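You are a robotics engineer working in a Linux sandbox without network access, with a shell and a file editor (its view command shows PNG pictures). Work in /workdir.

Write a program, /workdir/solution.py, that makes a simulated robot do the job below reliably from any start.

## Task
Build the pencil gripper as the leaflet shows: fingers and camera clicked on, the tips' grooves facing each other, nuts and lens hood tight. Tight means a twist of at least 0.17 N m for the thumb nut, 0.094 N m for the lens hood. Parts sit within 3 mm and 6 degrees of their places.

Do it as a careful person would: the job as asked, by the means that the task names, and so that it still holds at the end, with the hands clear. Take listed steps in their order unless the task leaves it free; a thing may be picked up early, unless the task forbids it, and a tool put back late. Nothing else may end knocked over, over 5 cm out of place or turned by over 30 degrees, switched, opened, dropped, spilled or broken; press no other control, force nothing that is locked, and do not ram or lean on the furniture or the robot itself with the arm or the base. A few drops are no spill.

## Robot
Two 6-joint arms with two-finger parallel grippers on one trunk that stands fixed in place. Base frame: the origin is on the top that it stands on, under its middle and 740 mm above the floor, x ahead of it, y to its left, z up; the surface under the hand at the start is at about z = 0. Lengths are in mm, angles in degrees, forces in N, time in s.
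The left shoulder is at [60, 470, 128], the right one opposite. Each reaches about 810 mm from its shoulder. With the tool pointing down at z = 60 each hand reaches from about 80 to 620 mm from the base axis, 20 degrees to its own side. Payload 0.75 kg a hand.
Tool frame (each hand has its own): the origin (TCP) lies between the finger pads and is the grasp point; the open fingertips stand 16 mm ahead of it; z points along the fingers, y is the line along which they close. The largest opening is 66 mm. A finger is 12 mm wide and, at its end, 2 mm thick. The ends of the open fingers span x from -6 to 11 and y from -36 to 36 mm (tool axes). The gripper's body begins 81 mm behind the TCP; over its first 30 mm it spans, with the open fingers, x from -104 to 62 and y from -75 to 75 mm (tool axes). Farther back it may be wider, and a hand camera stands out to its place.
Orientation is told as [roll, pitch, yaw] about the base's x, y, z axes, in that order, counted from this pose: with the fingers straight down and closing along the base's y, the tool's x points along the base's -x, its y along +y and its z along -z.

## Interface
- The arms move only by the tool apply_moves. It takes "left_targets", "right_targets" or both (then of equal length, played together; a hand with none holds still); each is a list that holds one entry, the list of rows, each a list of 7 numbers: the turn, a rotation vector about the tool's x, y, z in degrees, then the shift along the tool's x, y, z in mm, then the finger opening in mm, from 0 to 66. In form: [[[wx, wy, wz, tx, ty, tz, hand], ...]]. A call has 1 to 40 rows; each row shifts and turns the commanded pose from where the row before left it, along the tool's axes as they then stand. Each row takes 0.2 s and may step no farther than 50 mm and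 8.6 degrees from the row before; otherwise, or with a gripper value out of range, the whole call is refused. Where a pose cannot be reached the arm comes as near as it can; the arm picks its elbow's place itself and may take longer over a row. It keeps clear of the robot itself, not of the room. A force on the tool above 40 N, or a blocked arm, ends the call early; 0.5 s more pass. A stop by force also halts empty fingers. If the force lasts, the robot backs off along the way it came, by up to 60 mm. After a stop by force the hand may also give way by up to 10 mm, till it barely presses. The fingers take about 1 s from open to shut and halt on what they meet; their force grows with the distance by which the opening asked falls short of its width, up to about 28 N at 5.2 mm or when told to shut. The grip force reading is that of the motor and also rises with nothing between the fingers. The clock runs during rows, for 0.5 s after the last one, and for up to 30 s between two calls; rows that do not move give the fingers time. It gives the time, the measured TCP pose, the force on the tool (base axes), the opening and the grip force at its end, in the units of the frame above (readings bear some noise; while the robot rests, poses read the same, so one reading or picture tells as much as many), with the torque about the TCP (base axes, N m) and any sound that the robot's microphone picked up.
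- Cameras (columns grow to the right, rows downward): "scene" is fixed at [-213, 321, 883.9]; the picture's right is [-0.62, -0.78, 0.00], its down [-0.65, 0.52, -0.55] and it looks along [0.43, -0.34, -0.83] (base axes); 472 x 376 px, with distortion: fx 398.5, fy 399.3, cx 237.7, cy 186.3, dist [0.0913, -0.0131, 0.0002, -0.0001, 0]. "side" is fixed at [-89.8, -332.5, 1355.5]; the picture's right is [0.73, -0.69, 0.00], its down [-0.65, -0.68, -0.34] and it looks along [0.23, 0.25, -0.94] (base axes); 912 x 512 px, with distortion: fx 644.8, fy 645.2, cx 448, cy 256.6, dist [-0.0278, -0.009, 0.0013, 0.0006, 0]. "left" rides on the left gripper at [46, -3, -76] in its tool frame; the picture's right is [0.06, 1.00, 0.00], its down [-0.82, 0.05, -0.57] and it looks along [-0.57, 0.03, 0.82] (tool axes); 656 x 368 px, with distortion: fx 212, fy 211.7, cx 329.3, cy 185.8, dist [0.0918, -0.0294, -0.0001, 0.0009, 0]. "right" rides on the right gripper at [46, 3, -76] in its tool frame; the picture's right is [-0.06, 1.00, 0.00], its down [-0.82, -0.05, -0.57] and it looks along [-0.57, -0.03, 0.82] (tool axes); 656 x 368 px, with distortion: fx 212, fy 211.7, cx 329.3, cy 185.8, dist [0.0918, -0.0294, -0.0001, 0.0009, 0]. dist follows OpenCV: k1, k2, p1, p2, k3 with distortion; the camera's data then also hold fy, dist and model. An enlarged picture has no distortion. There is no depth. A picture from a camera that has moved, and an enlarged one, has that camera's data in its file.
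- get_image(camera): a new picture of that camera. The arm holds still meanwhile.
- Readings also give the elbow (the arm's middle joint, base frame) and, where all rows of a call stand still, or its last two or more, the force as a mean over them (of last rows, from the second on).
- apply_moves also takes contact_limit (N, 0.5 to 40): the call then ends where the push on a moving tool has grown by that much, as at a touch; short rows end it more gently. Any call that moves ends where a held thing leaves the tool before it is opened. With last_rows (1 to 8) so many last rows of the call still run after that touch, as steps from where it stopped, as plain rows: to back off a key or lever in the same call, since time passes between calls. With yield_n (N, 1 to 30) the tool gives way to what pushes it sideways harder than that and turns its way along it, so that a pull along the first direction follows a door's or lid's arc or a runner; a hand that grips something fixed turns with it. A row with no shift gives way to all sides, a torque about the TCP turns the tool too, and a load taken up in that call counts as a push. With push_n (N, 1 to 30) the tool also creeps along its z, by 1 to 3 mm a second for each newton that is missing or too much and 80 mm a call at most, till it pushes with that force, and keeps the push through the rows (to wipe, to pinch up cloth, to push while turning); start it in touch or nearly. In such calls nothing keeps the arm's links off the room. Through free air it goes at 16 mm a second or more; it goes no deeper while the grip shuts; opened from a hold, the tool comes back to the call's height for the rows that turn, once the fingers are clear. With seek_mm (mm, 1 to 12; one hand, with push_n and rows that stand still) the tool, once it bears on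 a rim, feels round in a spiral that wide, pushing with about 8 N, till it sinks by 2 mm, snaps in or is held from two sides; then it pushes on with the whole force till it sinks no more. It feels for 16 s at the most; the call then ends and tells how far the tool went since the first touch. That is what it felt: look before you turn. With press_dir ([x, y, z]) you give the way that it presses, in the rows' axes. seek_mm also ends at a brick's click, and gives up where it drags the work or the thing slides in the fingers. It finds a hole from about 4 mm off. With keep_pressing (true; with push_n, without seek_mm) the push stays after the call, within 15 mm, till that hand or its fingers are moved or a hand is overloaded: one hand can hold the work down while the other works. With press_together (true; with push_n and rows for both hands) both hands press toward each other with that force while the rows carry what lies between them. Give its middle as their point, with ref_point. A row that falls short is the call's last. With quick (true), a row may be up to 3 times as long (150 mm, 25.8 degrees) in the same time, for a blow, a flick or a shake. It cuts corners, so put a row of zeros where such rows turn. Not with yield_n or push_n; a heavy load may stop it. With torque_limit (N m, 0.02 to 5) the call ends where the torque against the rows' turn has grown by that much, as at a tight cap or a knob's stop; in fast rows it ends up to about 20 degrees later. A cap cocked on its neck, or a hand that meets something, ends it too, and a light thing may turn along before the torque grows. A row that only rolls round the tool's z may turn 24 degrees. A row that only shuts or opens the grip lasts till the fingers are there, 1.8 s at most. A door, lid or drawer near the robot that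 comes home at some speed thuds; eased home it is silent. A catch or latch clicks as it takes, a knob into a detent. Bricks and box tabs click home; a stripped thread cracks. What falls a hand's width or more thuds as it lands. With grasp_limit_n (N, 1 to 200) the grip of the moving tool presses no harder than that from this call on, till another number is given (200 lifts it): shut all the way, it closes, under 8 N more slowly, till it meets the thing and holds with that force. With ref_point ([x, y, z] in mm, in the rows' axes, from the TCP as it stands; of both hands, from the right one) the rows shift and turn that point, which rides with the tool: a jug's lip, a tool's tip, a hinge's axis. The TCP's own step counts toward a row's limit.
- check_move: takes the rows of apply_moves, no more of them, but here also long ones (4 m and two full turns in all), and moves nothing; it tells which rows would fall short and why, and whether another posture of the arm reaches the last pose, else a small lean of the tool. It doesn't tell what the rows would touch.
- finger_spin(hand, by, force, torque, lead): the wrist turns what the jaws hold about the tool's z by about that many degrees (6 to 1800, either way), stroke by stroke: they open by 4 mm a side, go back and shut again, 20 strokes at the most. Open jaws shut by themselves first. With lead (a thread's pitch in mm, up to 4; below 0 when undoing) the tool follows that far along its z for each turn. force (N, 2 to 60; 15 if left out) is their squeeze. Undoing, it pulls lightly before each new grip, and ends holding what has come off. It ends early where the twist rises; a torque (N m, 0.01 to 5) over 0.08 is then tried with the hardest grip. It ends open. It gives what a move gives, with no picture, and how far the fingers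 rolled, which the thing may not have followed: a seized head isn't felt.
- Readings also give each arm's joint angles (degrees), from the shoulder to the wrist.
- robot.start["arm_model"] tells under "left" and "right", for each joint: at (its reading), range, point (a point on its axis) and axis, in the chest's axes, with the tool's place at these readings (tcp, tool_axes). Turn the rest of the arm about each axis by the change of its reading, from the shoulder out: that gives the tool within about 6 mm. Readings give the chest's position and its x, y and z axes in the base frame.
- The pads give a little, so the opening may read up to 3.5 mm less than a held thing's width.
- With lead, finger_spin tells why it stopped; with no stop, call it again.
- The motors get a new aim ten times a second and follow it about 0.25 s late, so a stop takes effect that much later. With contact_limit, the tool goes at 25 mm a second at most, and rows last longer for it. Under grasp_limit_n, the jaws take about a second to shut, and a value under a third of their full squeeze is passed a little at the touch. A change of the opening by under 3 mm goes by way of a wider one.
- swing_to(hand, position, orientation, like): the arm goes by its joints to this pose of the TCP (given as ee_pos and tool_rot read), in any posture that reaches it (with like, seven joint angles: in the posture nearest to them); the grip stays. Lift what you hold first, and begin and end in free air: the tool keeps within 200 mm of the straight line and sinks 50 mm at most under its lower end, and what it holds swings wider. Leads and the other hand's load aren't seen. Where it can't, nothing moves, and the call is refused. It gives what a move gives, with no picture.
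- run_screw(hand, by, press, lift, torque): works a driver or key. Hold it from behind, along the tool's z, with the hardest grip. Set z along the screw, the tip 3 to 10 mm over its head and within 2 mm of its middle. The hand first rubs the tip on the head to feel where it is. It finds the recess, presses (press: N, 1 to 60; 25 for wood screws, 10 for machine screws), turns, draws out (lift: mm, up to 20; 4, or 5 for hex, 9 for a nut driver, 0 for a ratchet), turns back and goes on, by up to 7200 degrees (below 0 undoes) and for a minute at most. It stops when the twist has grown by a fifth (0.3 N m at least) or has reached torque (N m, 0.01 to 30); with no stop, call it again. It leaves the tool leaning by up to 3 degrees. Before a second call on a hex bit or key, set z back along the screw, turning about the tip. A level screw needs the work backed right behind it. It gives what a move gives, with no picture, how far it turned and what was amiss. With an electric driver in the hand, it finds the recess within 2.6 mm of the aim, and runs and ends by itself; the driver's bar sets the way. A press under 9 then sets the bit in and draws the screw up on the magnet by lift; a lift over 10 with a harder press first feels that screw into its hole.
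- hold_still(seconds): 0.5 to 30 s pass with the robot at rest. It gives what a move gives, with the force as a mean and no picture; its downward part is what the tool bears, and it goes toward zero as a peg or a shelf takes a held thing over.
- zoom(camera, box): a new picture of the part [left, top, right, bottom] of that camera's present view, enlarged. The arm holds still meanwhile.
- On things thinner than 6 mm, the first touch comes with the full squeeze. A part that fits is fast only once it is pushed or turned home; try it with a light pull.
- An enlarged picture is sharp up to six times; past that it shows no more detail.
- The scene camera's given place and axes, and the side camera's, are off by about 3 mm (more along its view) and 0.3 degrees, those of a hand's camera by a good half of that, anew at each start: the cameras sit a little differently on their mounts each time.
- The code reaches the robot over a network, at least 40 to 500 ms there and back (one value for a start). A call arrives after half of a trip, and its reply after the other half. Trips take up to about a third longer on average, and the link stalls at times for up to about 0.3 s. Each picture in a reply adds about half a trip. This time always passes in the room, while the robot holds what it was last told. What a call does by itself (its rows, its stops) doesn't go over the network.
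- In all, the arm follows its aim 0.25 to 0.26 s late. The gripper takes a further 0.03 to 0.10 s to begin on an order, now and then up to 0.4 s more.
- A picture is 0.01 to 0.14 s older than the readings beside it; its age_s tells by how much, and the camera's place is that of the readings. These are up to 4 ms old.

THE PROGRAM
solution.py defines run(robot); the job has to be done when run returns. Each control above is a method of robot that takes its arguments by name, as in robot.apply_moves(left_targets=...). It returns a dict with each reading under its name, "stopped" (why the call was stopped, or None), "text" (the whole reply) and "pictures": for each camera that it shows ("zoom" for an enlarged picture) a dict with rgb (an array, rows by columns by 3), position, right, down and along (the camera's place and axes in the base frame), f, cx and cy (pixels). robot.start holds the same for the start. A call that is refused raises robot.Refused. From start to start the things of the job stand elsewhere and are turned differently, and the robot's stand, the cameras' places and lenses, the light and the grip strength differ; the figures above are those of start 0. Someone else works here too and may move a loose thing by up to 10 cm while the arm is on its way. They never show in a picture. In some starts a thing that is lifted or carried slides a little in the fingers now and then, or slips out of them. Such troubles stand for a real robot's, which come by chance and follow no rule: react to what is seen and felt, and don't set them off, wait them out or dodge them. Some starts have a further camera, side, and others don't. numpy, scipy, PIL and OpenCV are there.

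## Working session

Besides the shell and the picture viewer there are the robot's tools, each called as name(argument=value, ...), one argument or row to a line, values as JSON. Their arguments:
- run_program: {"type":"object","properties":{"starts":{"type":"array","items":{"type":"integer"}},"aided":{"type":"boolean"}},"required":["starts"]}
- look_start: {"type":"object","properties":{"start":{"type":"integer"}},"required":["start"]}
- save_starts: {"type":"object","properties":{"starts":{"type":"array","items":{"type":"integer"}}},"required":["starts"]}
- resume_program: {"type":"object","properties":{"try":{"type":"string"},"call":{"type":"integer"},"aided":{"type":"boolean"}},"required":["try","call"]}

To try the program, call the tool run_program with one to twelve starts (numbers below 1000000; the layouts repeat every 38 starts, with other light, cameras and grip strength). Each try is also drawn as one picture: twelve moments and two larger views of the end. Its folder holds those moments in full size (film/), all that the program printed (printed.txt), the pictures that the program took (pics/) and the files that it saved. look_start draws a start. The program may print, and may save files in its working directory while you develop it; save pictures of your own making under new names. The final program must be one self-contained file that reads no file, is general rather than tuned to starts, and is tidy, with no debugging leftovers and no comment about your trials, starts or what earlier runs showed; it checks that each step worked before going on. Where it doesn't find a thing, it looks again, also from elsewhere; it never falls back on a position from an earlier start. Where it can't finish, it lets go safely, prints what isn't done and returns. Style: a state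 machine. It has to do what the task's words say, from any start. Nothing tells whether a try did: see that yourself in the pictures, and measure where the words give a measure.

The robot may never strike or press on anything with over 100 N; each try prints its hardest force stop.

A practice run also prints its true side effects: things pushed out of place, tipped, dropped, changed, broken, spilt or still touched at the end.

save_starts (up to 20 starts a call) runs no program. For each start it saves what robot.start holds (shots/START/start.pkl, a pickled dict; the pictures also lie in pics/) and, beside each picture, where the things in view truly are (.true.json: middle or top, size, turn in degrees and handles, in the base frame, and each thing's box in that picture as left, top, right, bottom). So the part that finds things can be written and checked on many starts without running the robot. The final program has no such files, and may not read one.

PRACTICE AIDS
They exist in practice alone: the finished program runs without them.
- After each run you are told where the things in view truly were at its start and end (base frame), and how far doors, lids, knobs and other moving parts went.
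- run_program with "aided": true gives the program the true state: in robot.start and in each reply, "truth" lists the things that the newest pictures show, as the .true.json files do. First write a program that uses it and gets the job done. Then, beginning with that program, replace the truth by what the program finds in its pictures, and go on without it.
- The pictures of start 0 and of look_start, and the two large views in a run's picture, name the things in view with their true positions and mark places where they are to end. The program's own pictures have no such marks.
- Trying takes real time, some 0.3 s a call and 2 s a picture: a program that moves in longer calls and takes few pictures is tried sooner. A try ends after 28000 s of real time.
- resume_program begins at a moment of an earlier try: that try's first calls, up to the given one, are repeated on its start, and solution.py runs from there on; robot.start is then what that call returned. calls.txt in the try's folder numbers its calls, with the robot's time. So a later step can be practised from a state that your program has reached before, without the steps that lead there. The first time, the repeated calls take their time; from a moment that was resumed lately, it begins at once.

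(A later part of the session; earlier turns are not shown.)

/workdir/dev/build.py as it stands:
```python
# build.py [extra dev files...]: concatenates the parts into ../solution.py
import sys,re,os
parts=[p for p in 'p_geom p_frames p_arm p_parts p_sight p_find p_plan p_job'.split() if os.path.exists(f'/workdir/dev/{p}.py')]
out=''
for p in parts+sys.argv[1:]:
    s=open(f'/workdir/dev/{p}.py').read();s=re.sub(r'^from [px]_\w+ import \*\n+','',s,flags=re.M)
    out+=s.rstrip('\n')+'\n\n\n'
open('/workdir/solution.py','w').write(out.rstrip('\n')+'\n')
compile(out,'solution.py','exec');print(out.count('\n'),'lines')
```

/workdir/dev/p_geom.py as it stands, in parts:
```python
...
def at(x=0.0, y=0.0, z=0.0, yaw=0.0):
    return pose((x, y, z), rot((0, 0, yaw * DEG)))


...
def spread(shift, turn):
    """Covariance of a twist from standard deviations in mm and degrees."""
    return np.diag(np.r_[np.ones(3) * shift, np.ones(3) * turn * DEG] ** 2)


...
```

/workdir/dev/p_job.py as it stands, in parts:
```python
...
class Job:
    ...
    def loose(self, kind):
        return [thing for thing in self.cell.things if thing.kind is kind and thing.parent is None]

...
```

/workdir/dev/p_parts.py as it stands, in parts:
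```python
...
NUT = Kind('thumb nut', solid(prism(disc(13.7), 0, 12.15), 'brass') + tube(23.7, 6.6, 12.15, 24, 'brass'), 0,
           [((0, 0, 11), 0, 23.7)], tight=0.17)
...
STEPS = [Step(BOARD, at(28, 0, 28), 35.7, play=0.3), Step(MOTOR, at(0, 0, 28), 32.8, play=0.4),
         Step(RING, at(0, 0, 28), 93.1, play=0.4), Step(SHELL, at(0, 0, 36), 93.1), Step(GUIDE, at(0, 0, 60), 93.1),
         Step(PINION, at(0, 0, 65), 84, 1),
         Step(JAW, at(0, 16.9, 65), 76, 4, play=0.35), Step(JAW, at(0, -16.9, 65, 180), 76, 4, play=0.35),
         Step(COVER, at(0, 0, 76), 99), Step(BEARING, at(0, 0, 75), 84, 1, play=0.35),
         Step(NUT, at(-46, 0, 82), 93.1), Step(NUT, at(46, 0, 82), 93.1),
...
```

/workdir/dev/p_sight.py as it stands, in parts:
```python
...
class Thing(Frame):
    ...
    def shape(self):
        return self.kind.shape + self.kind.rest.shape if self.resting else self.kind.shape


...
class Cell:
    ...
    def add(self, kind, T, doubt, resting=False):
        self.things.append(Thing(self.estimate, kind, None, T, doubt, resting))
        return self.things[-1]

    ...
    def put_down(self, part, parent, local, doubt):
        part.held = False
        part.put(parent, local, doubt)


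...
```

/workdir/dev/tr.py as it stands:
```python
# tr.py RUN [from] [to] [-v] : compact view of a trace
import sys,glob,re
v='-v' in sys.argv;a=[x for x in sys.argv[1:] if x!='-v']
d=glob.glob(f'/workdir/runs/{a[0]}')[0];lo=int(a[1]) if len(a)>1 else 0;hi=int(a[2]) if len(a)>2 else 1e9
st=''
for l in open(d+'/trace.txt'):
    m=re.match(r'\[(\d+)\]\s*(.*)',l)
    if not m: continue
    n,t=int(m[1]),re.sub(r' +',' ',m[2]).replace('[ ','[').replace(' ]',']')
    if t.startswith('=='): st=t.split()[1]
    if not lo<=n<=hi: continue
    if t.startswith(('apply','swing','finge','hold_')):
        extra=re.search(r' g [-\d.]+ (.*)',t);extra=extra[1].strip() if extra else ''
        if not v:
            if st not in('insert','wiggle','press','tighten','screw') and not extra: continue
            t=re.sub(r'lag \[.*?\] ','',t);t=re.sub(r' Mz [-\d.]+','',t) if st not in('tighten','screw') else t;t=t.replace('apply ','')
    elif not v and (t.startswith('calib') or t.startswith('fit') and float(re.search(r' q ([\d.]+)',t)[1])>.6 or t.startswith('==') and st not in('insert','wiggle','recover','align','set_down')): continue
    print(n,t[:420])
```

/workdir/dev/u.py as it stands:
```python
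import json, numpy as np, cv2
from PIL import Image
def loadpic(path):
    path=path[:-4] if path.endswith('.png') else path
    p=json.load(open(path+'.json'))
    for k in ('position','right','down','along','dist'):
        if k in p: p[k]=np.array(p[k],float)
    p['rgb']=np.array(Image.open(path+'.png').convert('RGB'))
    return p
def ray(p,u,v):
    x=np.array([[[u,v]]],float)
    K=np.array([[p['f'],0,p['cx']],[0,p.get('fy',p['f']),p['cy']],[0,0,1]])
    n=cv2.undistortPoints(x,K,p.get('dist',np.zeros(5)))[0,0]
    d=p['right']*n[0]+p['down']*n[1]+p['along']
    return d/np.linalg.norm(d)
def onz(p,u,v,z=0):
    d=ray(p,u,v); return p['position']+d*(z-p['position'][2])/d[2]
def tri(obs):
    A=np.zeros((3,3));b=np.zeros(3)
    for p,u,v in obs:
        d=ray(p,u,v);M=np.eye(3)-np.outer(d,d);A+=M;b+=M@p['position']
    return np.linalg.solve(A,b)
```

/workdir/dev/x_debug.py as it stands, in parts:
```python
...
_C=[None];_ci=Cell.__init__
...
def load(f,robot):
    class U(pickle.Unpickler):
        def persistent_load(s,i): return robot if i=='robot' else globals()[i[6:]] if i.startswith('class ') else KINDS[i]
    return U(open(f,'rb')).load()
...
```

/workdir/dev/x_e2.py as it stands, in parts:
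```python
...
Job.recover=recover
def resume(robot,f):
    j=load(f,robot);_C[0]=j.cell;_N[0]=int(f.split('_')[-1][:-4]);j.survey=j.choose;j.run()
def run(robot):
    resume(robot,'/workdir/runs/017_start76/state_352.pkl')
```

View /tmp/v.png

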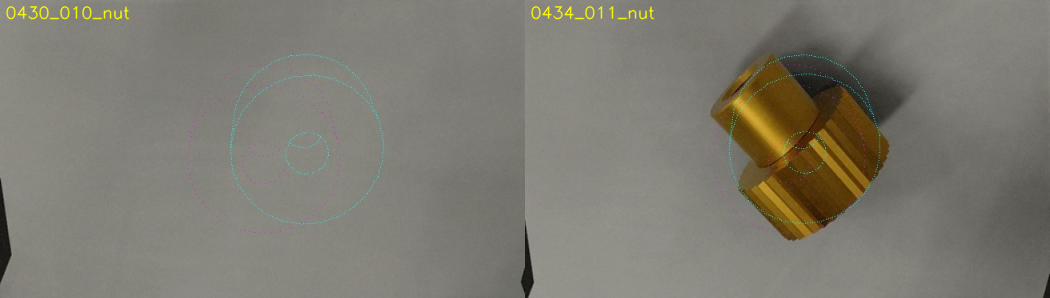

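```bash
cd /workdir/dev
python - <<'E'
s=open('x_e2.py').read()
s=s[:s.index('def resume(')]+'''def run(robot):
    j=load('/workdir/runs/020_start76/state_426.pkl',robot);_C[0]=j.cell;_N[0]=426;j.survey=j.choose
    p=j.loose(NUT)[0];j.cell.put_down(p,j.base,STEPS[11].seat,spread(.1,.1));j.mounted.append(p)
    j.cell.add(NUT,at(276,124,0),spread(1,1));j.cell.add(NUT,at(371,85,0),spread(1,1))
    j.run()
'''
open('x_e2.py','w').write(s)
E
python build.py x_debug x_t2 x_e2
```

```text
1671 lines
```

resume_program(
  try="020_start76",
  call=426,
  aided=true,
)

```text
start 76: the program ran to its end; ended at 1624 s after 371 calls; force stops 0; side effects: none; picture: runs/021_start76/film.png
truly, at the start (base frame, mm): gripper motor middle [489.0, 218.0, 28.0], turned -159.0 degrees; driver board middle [349.0, 167.0, 18.0], turned -83.0 degrees; light ring middle [151.0, 64.0, 4.0], turned 135.0 degrees; motor shell middle [91.0, 262.0, 12.0], turned -96.0 degrees; jaw guide middle [217.0, 238.0, 8.0], turned -84.0 degrees; pinion middle [288.0, 73.0, 5.0], turned 64.0 degrees; slotted cover middle [320.0, 274.0, 15.0], turned -117.0 degrees; ball bearing middle [177.0, -109.0, 5.0], turned -13.0 degrees; toothed jaw middle [255.0, -281.0, 17.0], turned 113.0 degrees; grooved tip middle [129.0, -355.0, 15.0], turned 74.0 degrees; toothed jaw middle [247.0, -176.0, 17.0], turned -59.0 degrees; grooved tip middle [193.0, -179.0, 15.0], turned -21.0 degrees; camera post middle [168.0, -257.0, 25.0], turned 127.0 degrees; thumb nut middle [371.0, 85.0, 12.0], turned 35.0 degrees; gripper finger middle [232.0, -352.0, 26.0], turned -75.0 degrees; thumb nut middle [329.0, -391.0, 12.0], turned -74.0 degrees
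truly, at the end (base frame, mm): light ring middle [270.0, -50.0, 32.0], turned 90.0 degrees; motor shell middle [270.0, -51.0, 48.0], turned 90.0 degrees; jaw guide middle [270.0, -50.0, 68.0], turned 90.0 degrees; slotted cover middle [270.0, -50.0, 79.0], turned 90.0 degrees; ball bearing middle [270.0, -50.0, 79.0], turned -1.0 degrees; toothed jaw middle [253.0, -50.0, 82.0], turned 89.0 degrees; grooved tip middle [270.0, -66.0, 138.0], turned 89.0 degrees; toothed jaw middle [287.0, -49.0, 82.0], turned -90.0 degrees; grooved tip middle [271.0, -33.0, 138.0], turned -90.0 degrees; camera post middle [318.0, -50.0, 53.0], turned -4.0 degrees; thumb nut middle [371.0, 85.0, 12.0], turned 35.0 degrees; gripper finger middle [261.0, -66.0, 113.0], turned 90.0 degrees; thumb nut middle [270.0, -4.0, 94.0], turned -53.0 degrees; gripper finger middle [280.0, -32.0, 113.0], turned -90.0 degrees; wrist camera middle [318.0, -50.0, 84.0], turned -3.0 degrees; lens hood middle [318.0, -50.0, 99.0], turned -73.0 degrees
```

```bash
cd /workdir/dev; python tr.py 021_start76 426 640 | cut -c1-330 | grep -v "in hand" | head -110
```

```text
429 plan right gripper finger [390.59 -350.06 0.] cost 0.5 lean 0 w 8 open 22 16 yaw -78 
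438 == align 12 cpu 2
443 == insert 12 cpu 2
444 r 3 [274.5 -34.6 137.6] F [1.1 2.3 4.1] h 97.6 w 7.0 g 25.2 
445 r 6 [274.4 -35.1 128.3] F [1.9 2.2 5.4] h 88.3 w 7.0 g 25.0 
446 r 6 [274. -35.1 127.4] F [1.5 2.8 18.6] h 87.4 w 7.0 g 24.8 heard: snap
447 r 6 [273.8 -35. 127.3] F [-4.9 -11.6 6.1] h 87.3 w 7.0 g 24.9 
447 == wiggle 12 cpu 2 2.0
448 r 20 [273.8 -34.7 127.5] F [-5.5 -9.3 1.3] h 87.4 w 7.0 g 25.2 
449 r 6 [274. -34.2 127.2] F [0.8 2.2 18.6] h 87.2 w 7.0 g 25.3 
449 == wiggle 12 cpu 2 3.0
450 r 20 [273.2 -34.2 127.2] F [-3.3 -7.7 2.2] h 87.2 w 7.0 g 24.5 
451 r 6 [273.4 -33.7 127.1] F [-0. 1.6 16.9] h 87.1 w 7.0 g 25.1 
451 == wiggle 12 cpu 2 4.0
452 r 20 [273.5 -34.4 127.4] F [-4.9 -11.5 1.1] h 87.3 w 7.0 g 25.1 
453 r 6 [273.4 -34.2 127.1] F [0.2 2.6 16.8] h 87.1 w 7.0 g 24.6 
454 r 7 [273.5 -33.3 126.9] F [-0.4 2.8 20.] h 86.9 w 7.0 g 24.9 
455 r 8 [273.4 -33.2 126.8] F [-0.9 2.4 22.8] h 86.8 w 7.0 g 25.4 
456 r 10 [273.4 -32.8 126.9] F [-1.2 0.4 26.7] h 86.9 w 7.0 g 25.3 
461 MOUNTED gripper finger [-0.8 0.8 3.48 0.01 -0.1 -0.27] base [269.98 -50.02 -0.] -89.77
461 TRUTH [('toothed jaw', [253.0, -50.0, 82.0], 90.0, 0, [65.0, 99.0]), ('toothed jaw', [287.0, -49.0, 82.0], -90.0, 0, [65.0, 99.0]), ('thumb nut', [270.0, -4.0, 94.0], -53.0, 0, [82.0, 106.0]), ('gripper finger', [280.0, -33.0, 113.0], -90.0, 0, [87.0, 139.0])]
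464 plan right gripper finger [231.3 -352.26 0.] cost 1.3 lean 8 w 8 open 22 16 yaw 15 
473 fit right toothed jaw q 0.22 n 10 f 212 moved [-0.58 0.42 0.45 0.07 0.04 0.1] 0.0s
473 == align 13 cpu 4
477 fit right toothed jaw q 0.00 n 0 f 562 moved [0. 0. 0. 0. 0. 0.] 0.0s
477 == insert 13 cpu 5
478 r 3 [265.8 -66.1 136.] F [-1.2 -2.2 0.7] h 94.8 w 7.0 g 25.1 
479 r 6 [265.6 -66.1 129.7] F [4.6 9.4 2.3] h 88.5 w 7.0 g 25.2 
480 r 6 [267.5 -66.2 128.2] F [2. 2.5 16.9] h 87.0 w 7.0 g 24.7 heard: snap
481 r 6 [267.6 -66.2 128.1] F [2.3 2.5 17.6] h 86.8 w 7.0 g 25.0 
481 == wiggle 13 cpu 5 2.0
482 r 20 [267.4 -66.6 128.1] F [-0.4 -4.7 2.9] h 86.8 w 7.0 g 24.8 
483 r 6 [268.7 -66.3 127.1] F [3.5 2.3 17.8] h 85.8 w 7.0 g 25.1 
484 r 6 [268.7 -66.3 127.] F [3.9 2.3 16.6] h 85.8 w 7.0 g 24.5 
484 == wiggle 13 cpu 5 3.0
485 r 20 [268.4 -67. 127.3] F [-1.2 -9.3 1.9] h 86.0 w 7.0 g 25.6 
486 r 6 [268.5 -66.7 127.2] F [2.5 -0.5 14.9] h 85.9 w 7.0 g 24.8 
486 == wiggle 13 cpu 5 4.0
487 r 20 [268.2 -66.8 127.3] F [-0.9 -8.2 3.] h 86.1 w 7.0 g 25.5 
488 r 6 [268.8 -66.5 127.] F [3.8 2.6 17.] h 85.7 w 7.0 g 25.1 
489 r 7 [269.2 -66.4 126.5] F [2.8 -0.3 20.6] h 85.2 w 7.0 g 24.7 
490 r 9 [269.5 -66.1 126.2] F [2. -2. 24.3] h 84.9 w 7.0 g 24.7 
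491 r 10 [269.9 -66.1 126.] F [0.6 -0.9 27.4] h 84.6 w 7.0 g 25.2 
496 MOUNTED gripper finger [0.17 0.41 4.31 -0.14 0.19 0.02] base [270.04 -50.04 -0.] -89.72
496 TRUTH [('toothed jaw', [287.0, -49.0, 82.0], -90.0, 0, [65.0, 99.0]), ('gripper finger', [260.0, -66.0, 113.0], 90.0, 0, [87.0, 139.0]), ('thumb nut', [270.0, -4.0, 94.0], -53.0, 0, [82.0, 106.0]), ('gripper finger', [280.0, -33.0, 113.0], -90.0, 0, [87.0, 139.0])]
499 plan right grooved tip [193.57 -179.43 0.] cost 0.0 lean 0 w 18.3 open 32.3 26.3 yaw 160 
508 == align 14 cpu 6
522 == insert 14 cpu 7
523 r 3 [270.3 -30.7 156.1] F [-0.4 -1.2 1.7] h 130.3 w 18.2 g 24.9 
524 r 6 [269.6 -31.3 149.9] F [5.3 12. 2.5] h 124.0 w 18.2 g 25.0 
525 r 6 [269.2 -30.5 149.3] F [1.3 5.2 18.9] h 123.4 w 18.2 g 25.0 
526 r 6 [269.3 -30.5 149.2] F [0. 3.6 18.7] h 123.3 w 18.2 g 24.8 
526 == wiggle 14 cpu 7 2.0
527 r 20 [270.6 -31.1 149.5] F [-3.6 -6.6 3.9] h 123.6 w 18.2 g 24.6 
528 r 6 [268.9 -30.1 149.1] F [1.9 4.3 19.] h 123.2 w 18.2 g 24.5 
528 == wiggle 14 cpu 7 3.0
529 r 20 [269.1 -30.6 149.5] F [-5. -11. 2.4] h 123.6 w 18.2 g 25.0 
530 r 6 [269.1 -30.5 149.2] F [0.9 4.9 19.8] h 123.3 w 18.2 g 24.8 
530 == wiggle 14 cpu 7 4.0
531 r 20 [269.8 -30.7 149.3] F [-5.4 -11. 1.4] h 123.4 w 18.2 g 25.0 
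532 r 6 [269.2 -30.5 149.1] F [1.7 6.4 18.4] h 123.2 w 18.2 g 25.1 
533 r 7 [269.3 -30.1 149.2] F [0.3 4.3 22.] h 123.3 w 18.2 g 24.4 
534 r 8 [268.9 -30. 149.1] F [-2.4 -1.2 22.2] h 123.2 w 18.2 g 24.7 
535 r 10 [269. -29.7 149.1] F [-3.1 -1.6 26.9] h 123.1 w 18.2 g 24.9 
540 MOUNTED grooved tip [-1.15 0.71 3.07 -0.15 -0.18 -0.13] base [269.87 -50.08 0.] -89.76
540 TRUTH [('grooved tip', [271.0, -33.0, 138.0], -90.0, 0, [123.0, 153.0]), ('gripper finger', [260.0, -66.0, 113.0], 90.0, 0, [87.0, 139.0]), ('thumb nut', [270.0, -4.0, 94.0], -53.0, 0, [82.0, 106.0]), ('gripper finger', [280.0, -32.0, 113.0], -90.0, 0, [87.0, 139.0])]
544 plan right grooved tip [129.36 -353.88 -0.] cost 3.6 lean 24 w 18.3 open 32.3 26.3 yaw -105 
552 == align 15 cpu 9
557 fit right base q 0.00 n 0 f 608 moved [0. 0. 0. 0. 0. 0.] 0.0s
557 == insert 15 cpu 9
558 r 3 [269.5 -60.3 156.8] F [1.6 2.1 3.4] h 128.9 w 18.2 g 25.0 
559 r 6 [269.5 -60.9 151.7] F [6.5 15.4 6.] h 123.7 w 18.2 g 24.7 
560 r 6 [270.8 -61.4 151.5] F [4. 6.9 12.6] h 123.4 w 18.2 g 24.6 
560 == wiggle 15 cpu 9 2.0
561 r 20 [271.5 -61.4 151.3] F [-3.9 -9.4 4.] h 123.3 w 18.2 g 24.7 
562 r 6 [270.3 -61.3 151.4] F [7. 13.9 8.1] h 123.4 w 18.2 g 25.1 
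562 == wiggle 15 cpu 9 3.0
563 r 20 [270.5 -61.2 151.5] F [-4. -11.7 3.8] h 123.4 w 18.2 g 24.7 
564 r 6 [271.5 -61.7 151.1] F [4.5 7.7 18.8] h 123.0 w 18.2 g 25.2 
564 == wiggle 15 cpu 9 4.0
565 r 20 [270.8 -61. 151.3] F [-3.6 -10.6 4.2] h 123.3 w 18.2 g 25.3 
566 r 6 [270.4 -61.9 151.3] F [7.4 14. 15.7] h 123.3 w 18.2 g 24.4 
567 r 7 [271.2 -61.9 151.2] F [6.1 10.3 23.2] h 123.2 w 18.2 g 25.2 
568 r 8 [271.9 -62.2 151.] F [6.5 10.2 27.1] h 122.9 w 18.2 g 25.0 
573 MOUNTED grooved tip [-0.18 0.38 3.2 -0.1 -0.13 -0.45] base [269.72 -50.12 -0.] -89.82
573 TRUTH [('grooved tip', [271.0, -33.0, 138.0], -90.0, 0, [123.0, 153.0]), ('gripper finger', [261.0, -66.0, 113.0], 90.0, 0, [87.0, 139.0]), ('thumb nut', [270.0, -4.0, 94.0], -53.0, 0, [82.0, 106.0]), ('gripper finger', [280.0, -32.0, 113.0], -90.0, 0, [87.0, 139.0])]
576 plan right camera post [168.13 -256.87 0.] cost 0.9 lean 8 w 18.75 open 32.75 26.75 yaw -53 
585 == align 16 cpu 11
589 == insert 16 cpu 11
590 r 3 [318.5 -49.5 83.4] F [0.9 1.3 2.7] h 39.8 w 17.8 g 24.8 
591 r 6 [318.2 -50.2 72.7] F [8.2 11.1 1.1] h 29.1 w 17.8 g 24.8 
592 r 5 [318. -50.2 72.5] F [3.8 4. 17.3] h 28.9 w 17.8 g 25.0 
593 r 6 [318. -50.1 72.5] F [-1.3 -3.9 13.7] h 28.9 w 17.8 g 25.7 
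594 r 7 [318. -49.8 72.4] F [-1.5 -4.7 17.3] h 28.8 w 17.8 g 24.8 
595 r 8 [318.1 -49.7 72.4] F [-4.7 -8.4 19.8] h 28.7 w 17.8 g 25.4 
596 r 10 [318.3 -49.8 72.3] F [-3.3 -7.4 24.9] h 28.6 w 17.8 g 25.3 
601 MOUNTED camera post [-0.26 0.46 0.8 0.1 -0.15 0.67] base [269.8 -50.08 -0.] -89.77
601 TRUTH [('camera post', [318.0, -50.0, 53.0], 0.0, 0, [28.0, 77.0]), ('gripper finger', [261.0, -66.0, 113.0], 90.0, 0, [87.0, 139.0]), ('thumb nut', [270.0, -4.0, 94.0], -53.0, 0, [82.0, 106.0]), ('gripper finger', [280.0, -32.0, 113.0], -90.0, 0, [87.0, 139.0])]
604 plan right camera [145.54 -37.02 -0.] cost 0.0 lean 0 w 28 open 42 36 yaw 107 
614 == align 17 cpu 13
623 == insert 17 cpu 13
624 r 3 [319.6 -48.6 99.3] F [-1.2 -2.8 0.9] h 72.4 w 26.9 g 24.8 
625 r 6 [318.5 -49.6 96.] F [4.8 7.7 4.7] h 69.0 w 26.9 g 24.7 heard: snap
626 r 5 [318.5 -49.6 95.9] F [-5.6 -8.8 7.3] h 69.0 w 26.9 g 25.5 
626 == wiggle 17 cpu 13 2.0
627 r 20 [318.5 -49.5 96.] F [-5.4 -10.2 2.3] h 69.1 w 26.9 g 25.5 
628 r 5 [318.9 -49.6 95.8] F [-1. -0.7 11.6] h 68.8 w 26.9 g 24.7 
629 r 6 [319.4 -49.5 95.9] F [2.1 1.6 18.4] h 69.0 w 26.9 g 25.2 
630 r 7 [319.7 -49.5 95.8] F [0.7 -0.2 21.] h 68.8 w 26.9 g 25.0 
631 r 8 [319.9 -49.3 95.6] F [-1.3 -3.8 23.5] h 68.7 w 26.9 g 24.9 
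```

View /workdir/runs/021_start76/film.png

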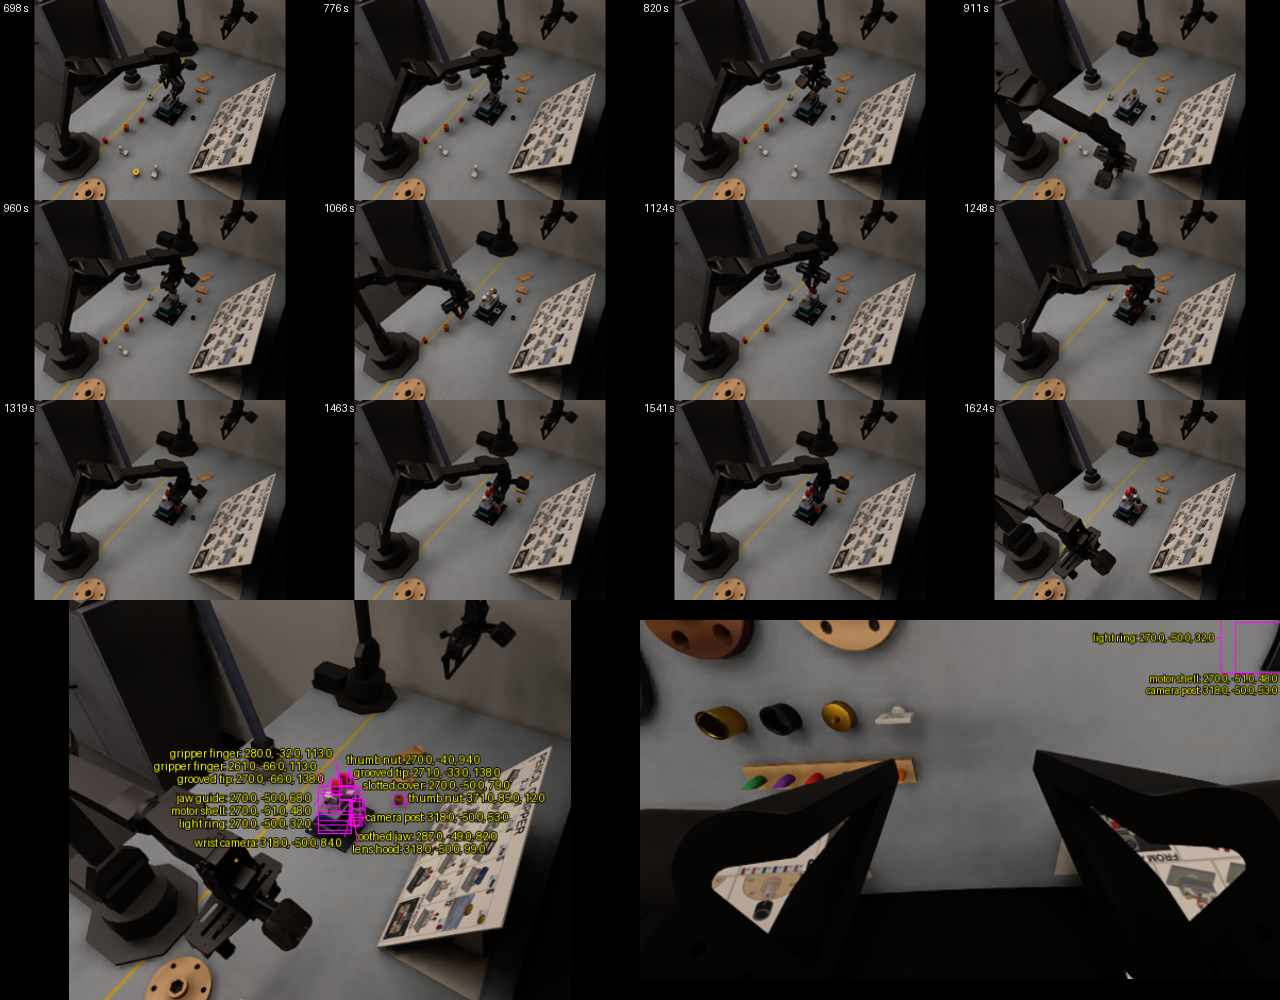

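```bash
cd /workdir/dev; python tr.py 021_start76 632 900 | grep -v "in hand" | grep -v " g 0\.[0-9] $" | grep -v "^[0-9]* r 3 .* Mz .* g 2.\.[0-9] $" | sed -e 's/F \[.*\] h/h/' | cut -c1-260 | head -70; grep -c . ../runs/021_start76/trace.txt; grep "heard" ../runs/0*/trace.txt | cut -c1-60,150-260 | head
```

```text
632 r 10 [319.7 -49.5 95.5] h 68.6 w 26.9 g 25.4 
637 MOUNTED camera [-0.09 0.05 0.89 0.26 0.04 0.93] base [269.79 -50.08 -0.] -89.76
637 TRUTH [('camera post', [318.0, -50.0, 53.0], 0.0, 0, [28.0, 77.0]), ('gripper finger', [261.0, -66.0, 113.0], 90.0, 0, [87.0, 139.0]), ('thumb nut', [270.0, -4.0, 94.0], -53.0, 0, [82.0, 106.0]), ('gripper finger', [280.0, -32.0, 113.0], -90.0, 0, [87.0, 1
641 plan right lens hood [394.65 -29.62 0.] cost 0.5 lean 0 w 21.8 open 35.8 29.8 yaw 150 
650 == align 18 cpu 15
655 fit right lens hood q 0.58 n 302 f 671 moved [0.39 -0.13 0.9 -0.41 -0.64 -0.02] 0.1s
655 == insert 18 cpu 15
656 r 3 [318.2 -49.2 114.6] h 95.3 w 21.0 g 24.9 
657 r 5 [317.3 -49.6 114.5] h 95.3 w 21.0 g 24.9 
657 == wiggle 18 cpu 15 2.0
658 r 20 [318.4 -50. 114.4] h 95.1 w 21.0 g 25.3 
659 r 5 [318.2 -49.7 114.4] h 95.1 w 21.0 g 24.9 
659 == wiggle 18 cpu 15 3.0
660 r 20 [318.1 -49.6 114.2] h 94.9 w 21.0 g 24.9 
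661 r 4 [317.8 -49.7 114.] h 94.8 w 21.0 g 25.3 
661 == wiggle 18 cpu 15 4.0
662 r 20 [318. -50.1 114.1] h 94.8 w 21.0 g 25.0 
663 r 5 [318.6 -49.2 113.8] h 94.5 w 21.0 g 25.5 
664 r 1 [318.6 -49.2 113.9] h 94.6 Mz 0.02 w 21.0 g 25.2 
666 r 5 [319.1 -50. 114.3] h 95.1 Mz 0.02 w 21.0 g 25.1 {'torque_limit': 0.08}
667 r 1 [319.1 -50.1 114.3] h 95.1 Mz 0.02 w 21.0 g 24.7 
675 r 6 [319.9 -49.8 112.9] h 93.6 Mz 0.03 w 21.0 g 24.8 {'torque_limit': 0.08}
679 r 6 [319.8 -49.9 113.3] h 94.0 Mz 0.05 w 20.6 g 25.1 {'torque_limit': 0.08}
683 r 6 [319.9 -50.1 113.6] h 94.3 Mz 0.0 w 20.3 g 25.3 {'torque_limit': 0.08}
687 r 6 [320.3 -50.3 113.6] h 94.4 Mz 0.07 w 20.6 g 25.2 {'torque_limit': 0.08}
691 r 6 [320.3 -50.1 113.8] h 94.5 Mz 0.1 w 21.0 g 25.0 {'torque_limit': 0.08}
695 r 6 [320.1 -50.5 113.8] h 94.5 Mz 0.09 w 21.0 g 24.5 {'torque_limit': 0.08}
699 r 6 [320.1 -49.8 113.7] h 94.4 Mz 0.04 w 20.6 g 25.0 {'torque_limit': 0.08}
703 r 6 [319.7 -50.2 114.1] h 94.8 Mz 0.02 w 20.3 g 24.9 {'torque_limit': 0.08}
707 r 6 [320.4 -50.1 113.8] h 94.6 Mz 0.06 w 20.6 g 25.0 {'torque_limit': 0.08}
711 r 6 [320.6 -50.5 113.4] h 94.1 Mz 0.04 w 21.0 g 25.0 {'torque_limit': 0.08}
715 r 6 [320.1 -50.9 113.6] h 94.3 Mz 0.06 w 21.0 g 25.0 {'torque_limit': 0.08}
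719 r 6 [319.5 -50.1 114.1] h 94.8 Mz 0.02 w 20.6 g 24.8 {'torque_limit': 0.08}
723 r 6 [320.1 -50.3 113.9] h 94.6 Mz 0.05 w 20.3 g 25.0 {'torque_limit': 0.08}
727 r 6 [320.2 -50.4 113.7] h 94.4 Mz 0.04 w 20.6 g 25.2 {'torque_limit': 0.08}
731 r 6 [319.4 -50.2 113.7] h 94.4 Mz 0.08 w 21.0 g 24.9 {'torque_limit': 0.08}
735 r 6 [320.5 -50.6 113.6] h 94.3 Mz 0.07 w 21.0 g 25.3 {'torque_limit': 0.08}
739 r 6 [319.8 -50. 113.5] h 94.3 Mz 0.06 w 20.6 g 24.9 {'torque_limit': 0.08}
743 r 6 [319.2 -50.5 114.1] h 94.9 Mz 0.01 w 20.3 g 25.1 {'torque_limit': 0.08}
747 r 6 [319.8 -49.7 114.3] h 95.0 Mz 0.02 w 20.6 g 25.1 {'torque_limit': 0.08}
751 r 6 [319.8 -50.4 114.2] h 94.9 Mz 0.04 w 21.0 g 24.9 {'torque_limit': 0.08}
755 r 6 [319.2 -50.2 114.3] h 95.1 Mz 0.01 w 21.0 g 25.1 {'torque_limit': 0.08}
759 r 6 [319.6 -50. 114.4] h 95.1 Mz 0.08 w 20.6 g 25.3 {'torque_limit': 0.08}
763 r 6 [320.5 -50.6 114.1] h 94.8 Mz 0.05 w 20.3 g 25.5 {'torque_limit': 0.08}
767 r 6 [320.2 -50.2 114.1] h 94.8 Mz 0.13 w 20.3 g 25.2 {'torque_limit': 0.08}
771 r 6 [319.9 -49.8 115.2] h 96.0 Mz 0.01 w 20.3 g 25.2 {'torque_limit': 0.08} stopped in row 3 (right hand): the torque grew by the amount asked; the commanded pose is now the measured one
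775 r 2 [319.8 -49.9 115.1] h 95.9 Mz 0.01 w 21.0 g 25.0 
776 r 2 [320.1 -49.5 115.1] h 95.9 Mz 0.08 w 21.0 g 25.3 
777 r 2 [319.6 -49.9 115.2] h 95.9 Mz 0.12 w 21.0 g 25.0 
778 r 2 [319.8 -49.6 115.2] h 95.9 Mz 0.14 w 21.0 g 25.0 
779 r 2 [319.9 -49.4 115.1] h 95.9 Mz 0.11 w 20.6 g 25.5 
780 r 2 [319.4 -50.2 115.3] h 96.0 Mz 0.1 w 20.6 g 25.1 
781 r 2 [320.5 -49.5 115.3] h 96.1 Mz 0.03 w 20.3 g 25.2 
782 r 2 [320.3 -49.9 115.4] h 96.1 Mz 0.08 w 20.3 g 24.9 
783 r 2 [320.5 -49.7 115.3] h 96.0 Mz 0.07 w 20.3 g 25.2 
784 r 2 [320.3 -49.9 115.3] h 96.1 Mz 0.09 w 20.3 g 25.0 
785 r 2 [320.5 -49.8 115.2] h 96.0 Mz 0.16 w 20.3 g 24.8 
786 r 2 [320.4 -50. 115.3] h 96.0 Mz 0.19 w 20.3 g 24.6 
787 r 2 [320.4 -50.1 115.1] h 95.9 Mz 0.18 w 20.3 g 25.2 
788 r 2 [320.4 -50.1 115.1] h 95.8 Mz 0.19 w 20.3 g 24.8 
789 r 2 [320.4 -50.2 115.1] h 95.8 Mz 0.24 w 20.3 g 24.6 
795 MOUNTED lens hood [0.11 -0.12 0.51 0.02 0.11 1.92] base [269.86 -50.12 -0.] -89.78
795 TRUTH [('camera post', [318.0, -50.0, 53.0], -4.0, 0, [28.0, 77.0]), ('gripper finger', [261.0, -66.0, 113.0], 90.0, 0, [87.0, 139.0]), ('thumb nut', [270.0, -4.0, 94.0], -53.0, 0, [82.0, 106.0]), ('gripper finger', [280.0, -32.0, 113.0], -90.0, 0, [87.0, 
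552
../runs/021_start76/trace.txt:[446]      apply r 6 [274.  -3 7.0 g 24.8  heard: snap
../runs/021_start76/trace.txt:[480]      apply r 6 [267.5 -6 7.0 g 24.7  heard: snap
../runs/021_start76/trace.txt:[625]      apply r 6 [318.5 -49 g 24.7  heard: snap
```

```bash
cd /workdir/dev
cat top.py; python - <<'E'
import pickle,numpy as np,cv2
ims=[]
for s in (1,2,3,5,8,13):
    st=pickle.load(open(f'/workdir/shots/{s}/start.pkl','rb'))
    P=st['pictures']
    im=P['side']['rgb'] if 'side' in P else P['scene']['rgb']
    im=cv2.resize(im,(int(im.shape[1]*380/im.shape[0]),380));im=np.pad(im,((0,0),(0,680-im.shape[1]),(0,0)))
    cv2.putText(im,str(s),(5,20),0,.7,(255,255,0),2);ims.append(im)
cv2.imwrite('/tmp/v.png',np.vstack([np.hstack(ims[i:i+2]) for i in (0,2,4)])[...,::-1])
print(sum('side' in pickle.load(open(f'/workdir/shots/{s}/start.pkl','rb'))['pictures'] for s in range(40)))
print([k for k in st])
E
```

```text
from u import *
from lib0 import project
import sys
def top(s,cam='side',sc=0.5):
    p=loadpic(f'../shots/{s}/pics/000_{cam}')
    xs=np.arange(760,-100,-1/sc);ys=np.arange(700,-700,-1/sc)
    X=np.stack([*np.meshgrid(xs,ys,indexing='ij'),np.zeros((len(xs),len(ys)))],-1)
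    uv=project(p,X).astype(np.float32)
    im=cv2.remap(p['rgb'],uv[...,0],uv[...,1],cv2.INTER_CUBIC)
    im=(255*(im/255.)**.7).astype(np.uint8)
    for y in (470,-470): cv2.circle(im,(int((700-y)*sc),int((760-60)*sc)),int(560*sc),(0,255,255),1)
    cv2.putText(im,str(s),(5,25),0,.8,(255,255,0),2)
    return im
ss=list(map(int,sys.argv[1:]))
ims=[top(s,sc=0.45) for s in ss]
Image.fromarray(np.vstack([np.hstack(ims[i:i+3]) for i in range(0,len(ims),3)])).save('/tmp/v.png')
40
['stopped', 'text', 't', 'left_ee_pos', 'left_tool_rot', 'left_contact_force', 'left_wrist_torque', 'left_gripper_width', 'left_grasp_force', 'left_joint angles', 'left_elbow', 'right_ee_pos', 'right_tool_rot', 'right_contact_force', 'right_wrist_torque', 'right_gripper_width', 'right_grasp_force', 'right_joint angles', 'right_elbow', 'chest position', 'chest axes', 'pictures', 'arm_model']
```

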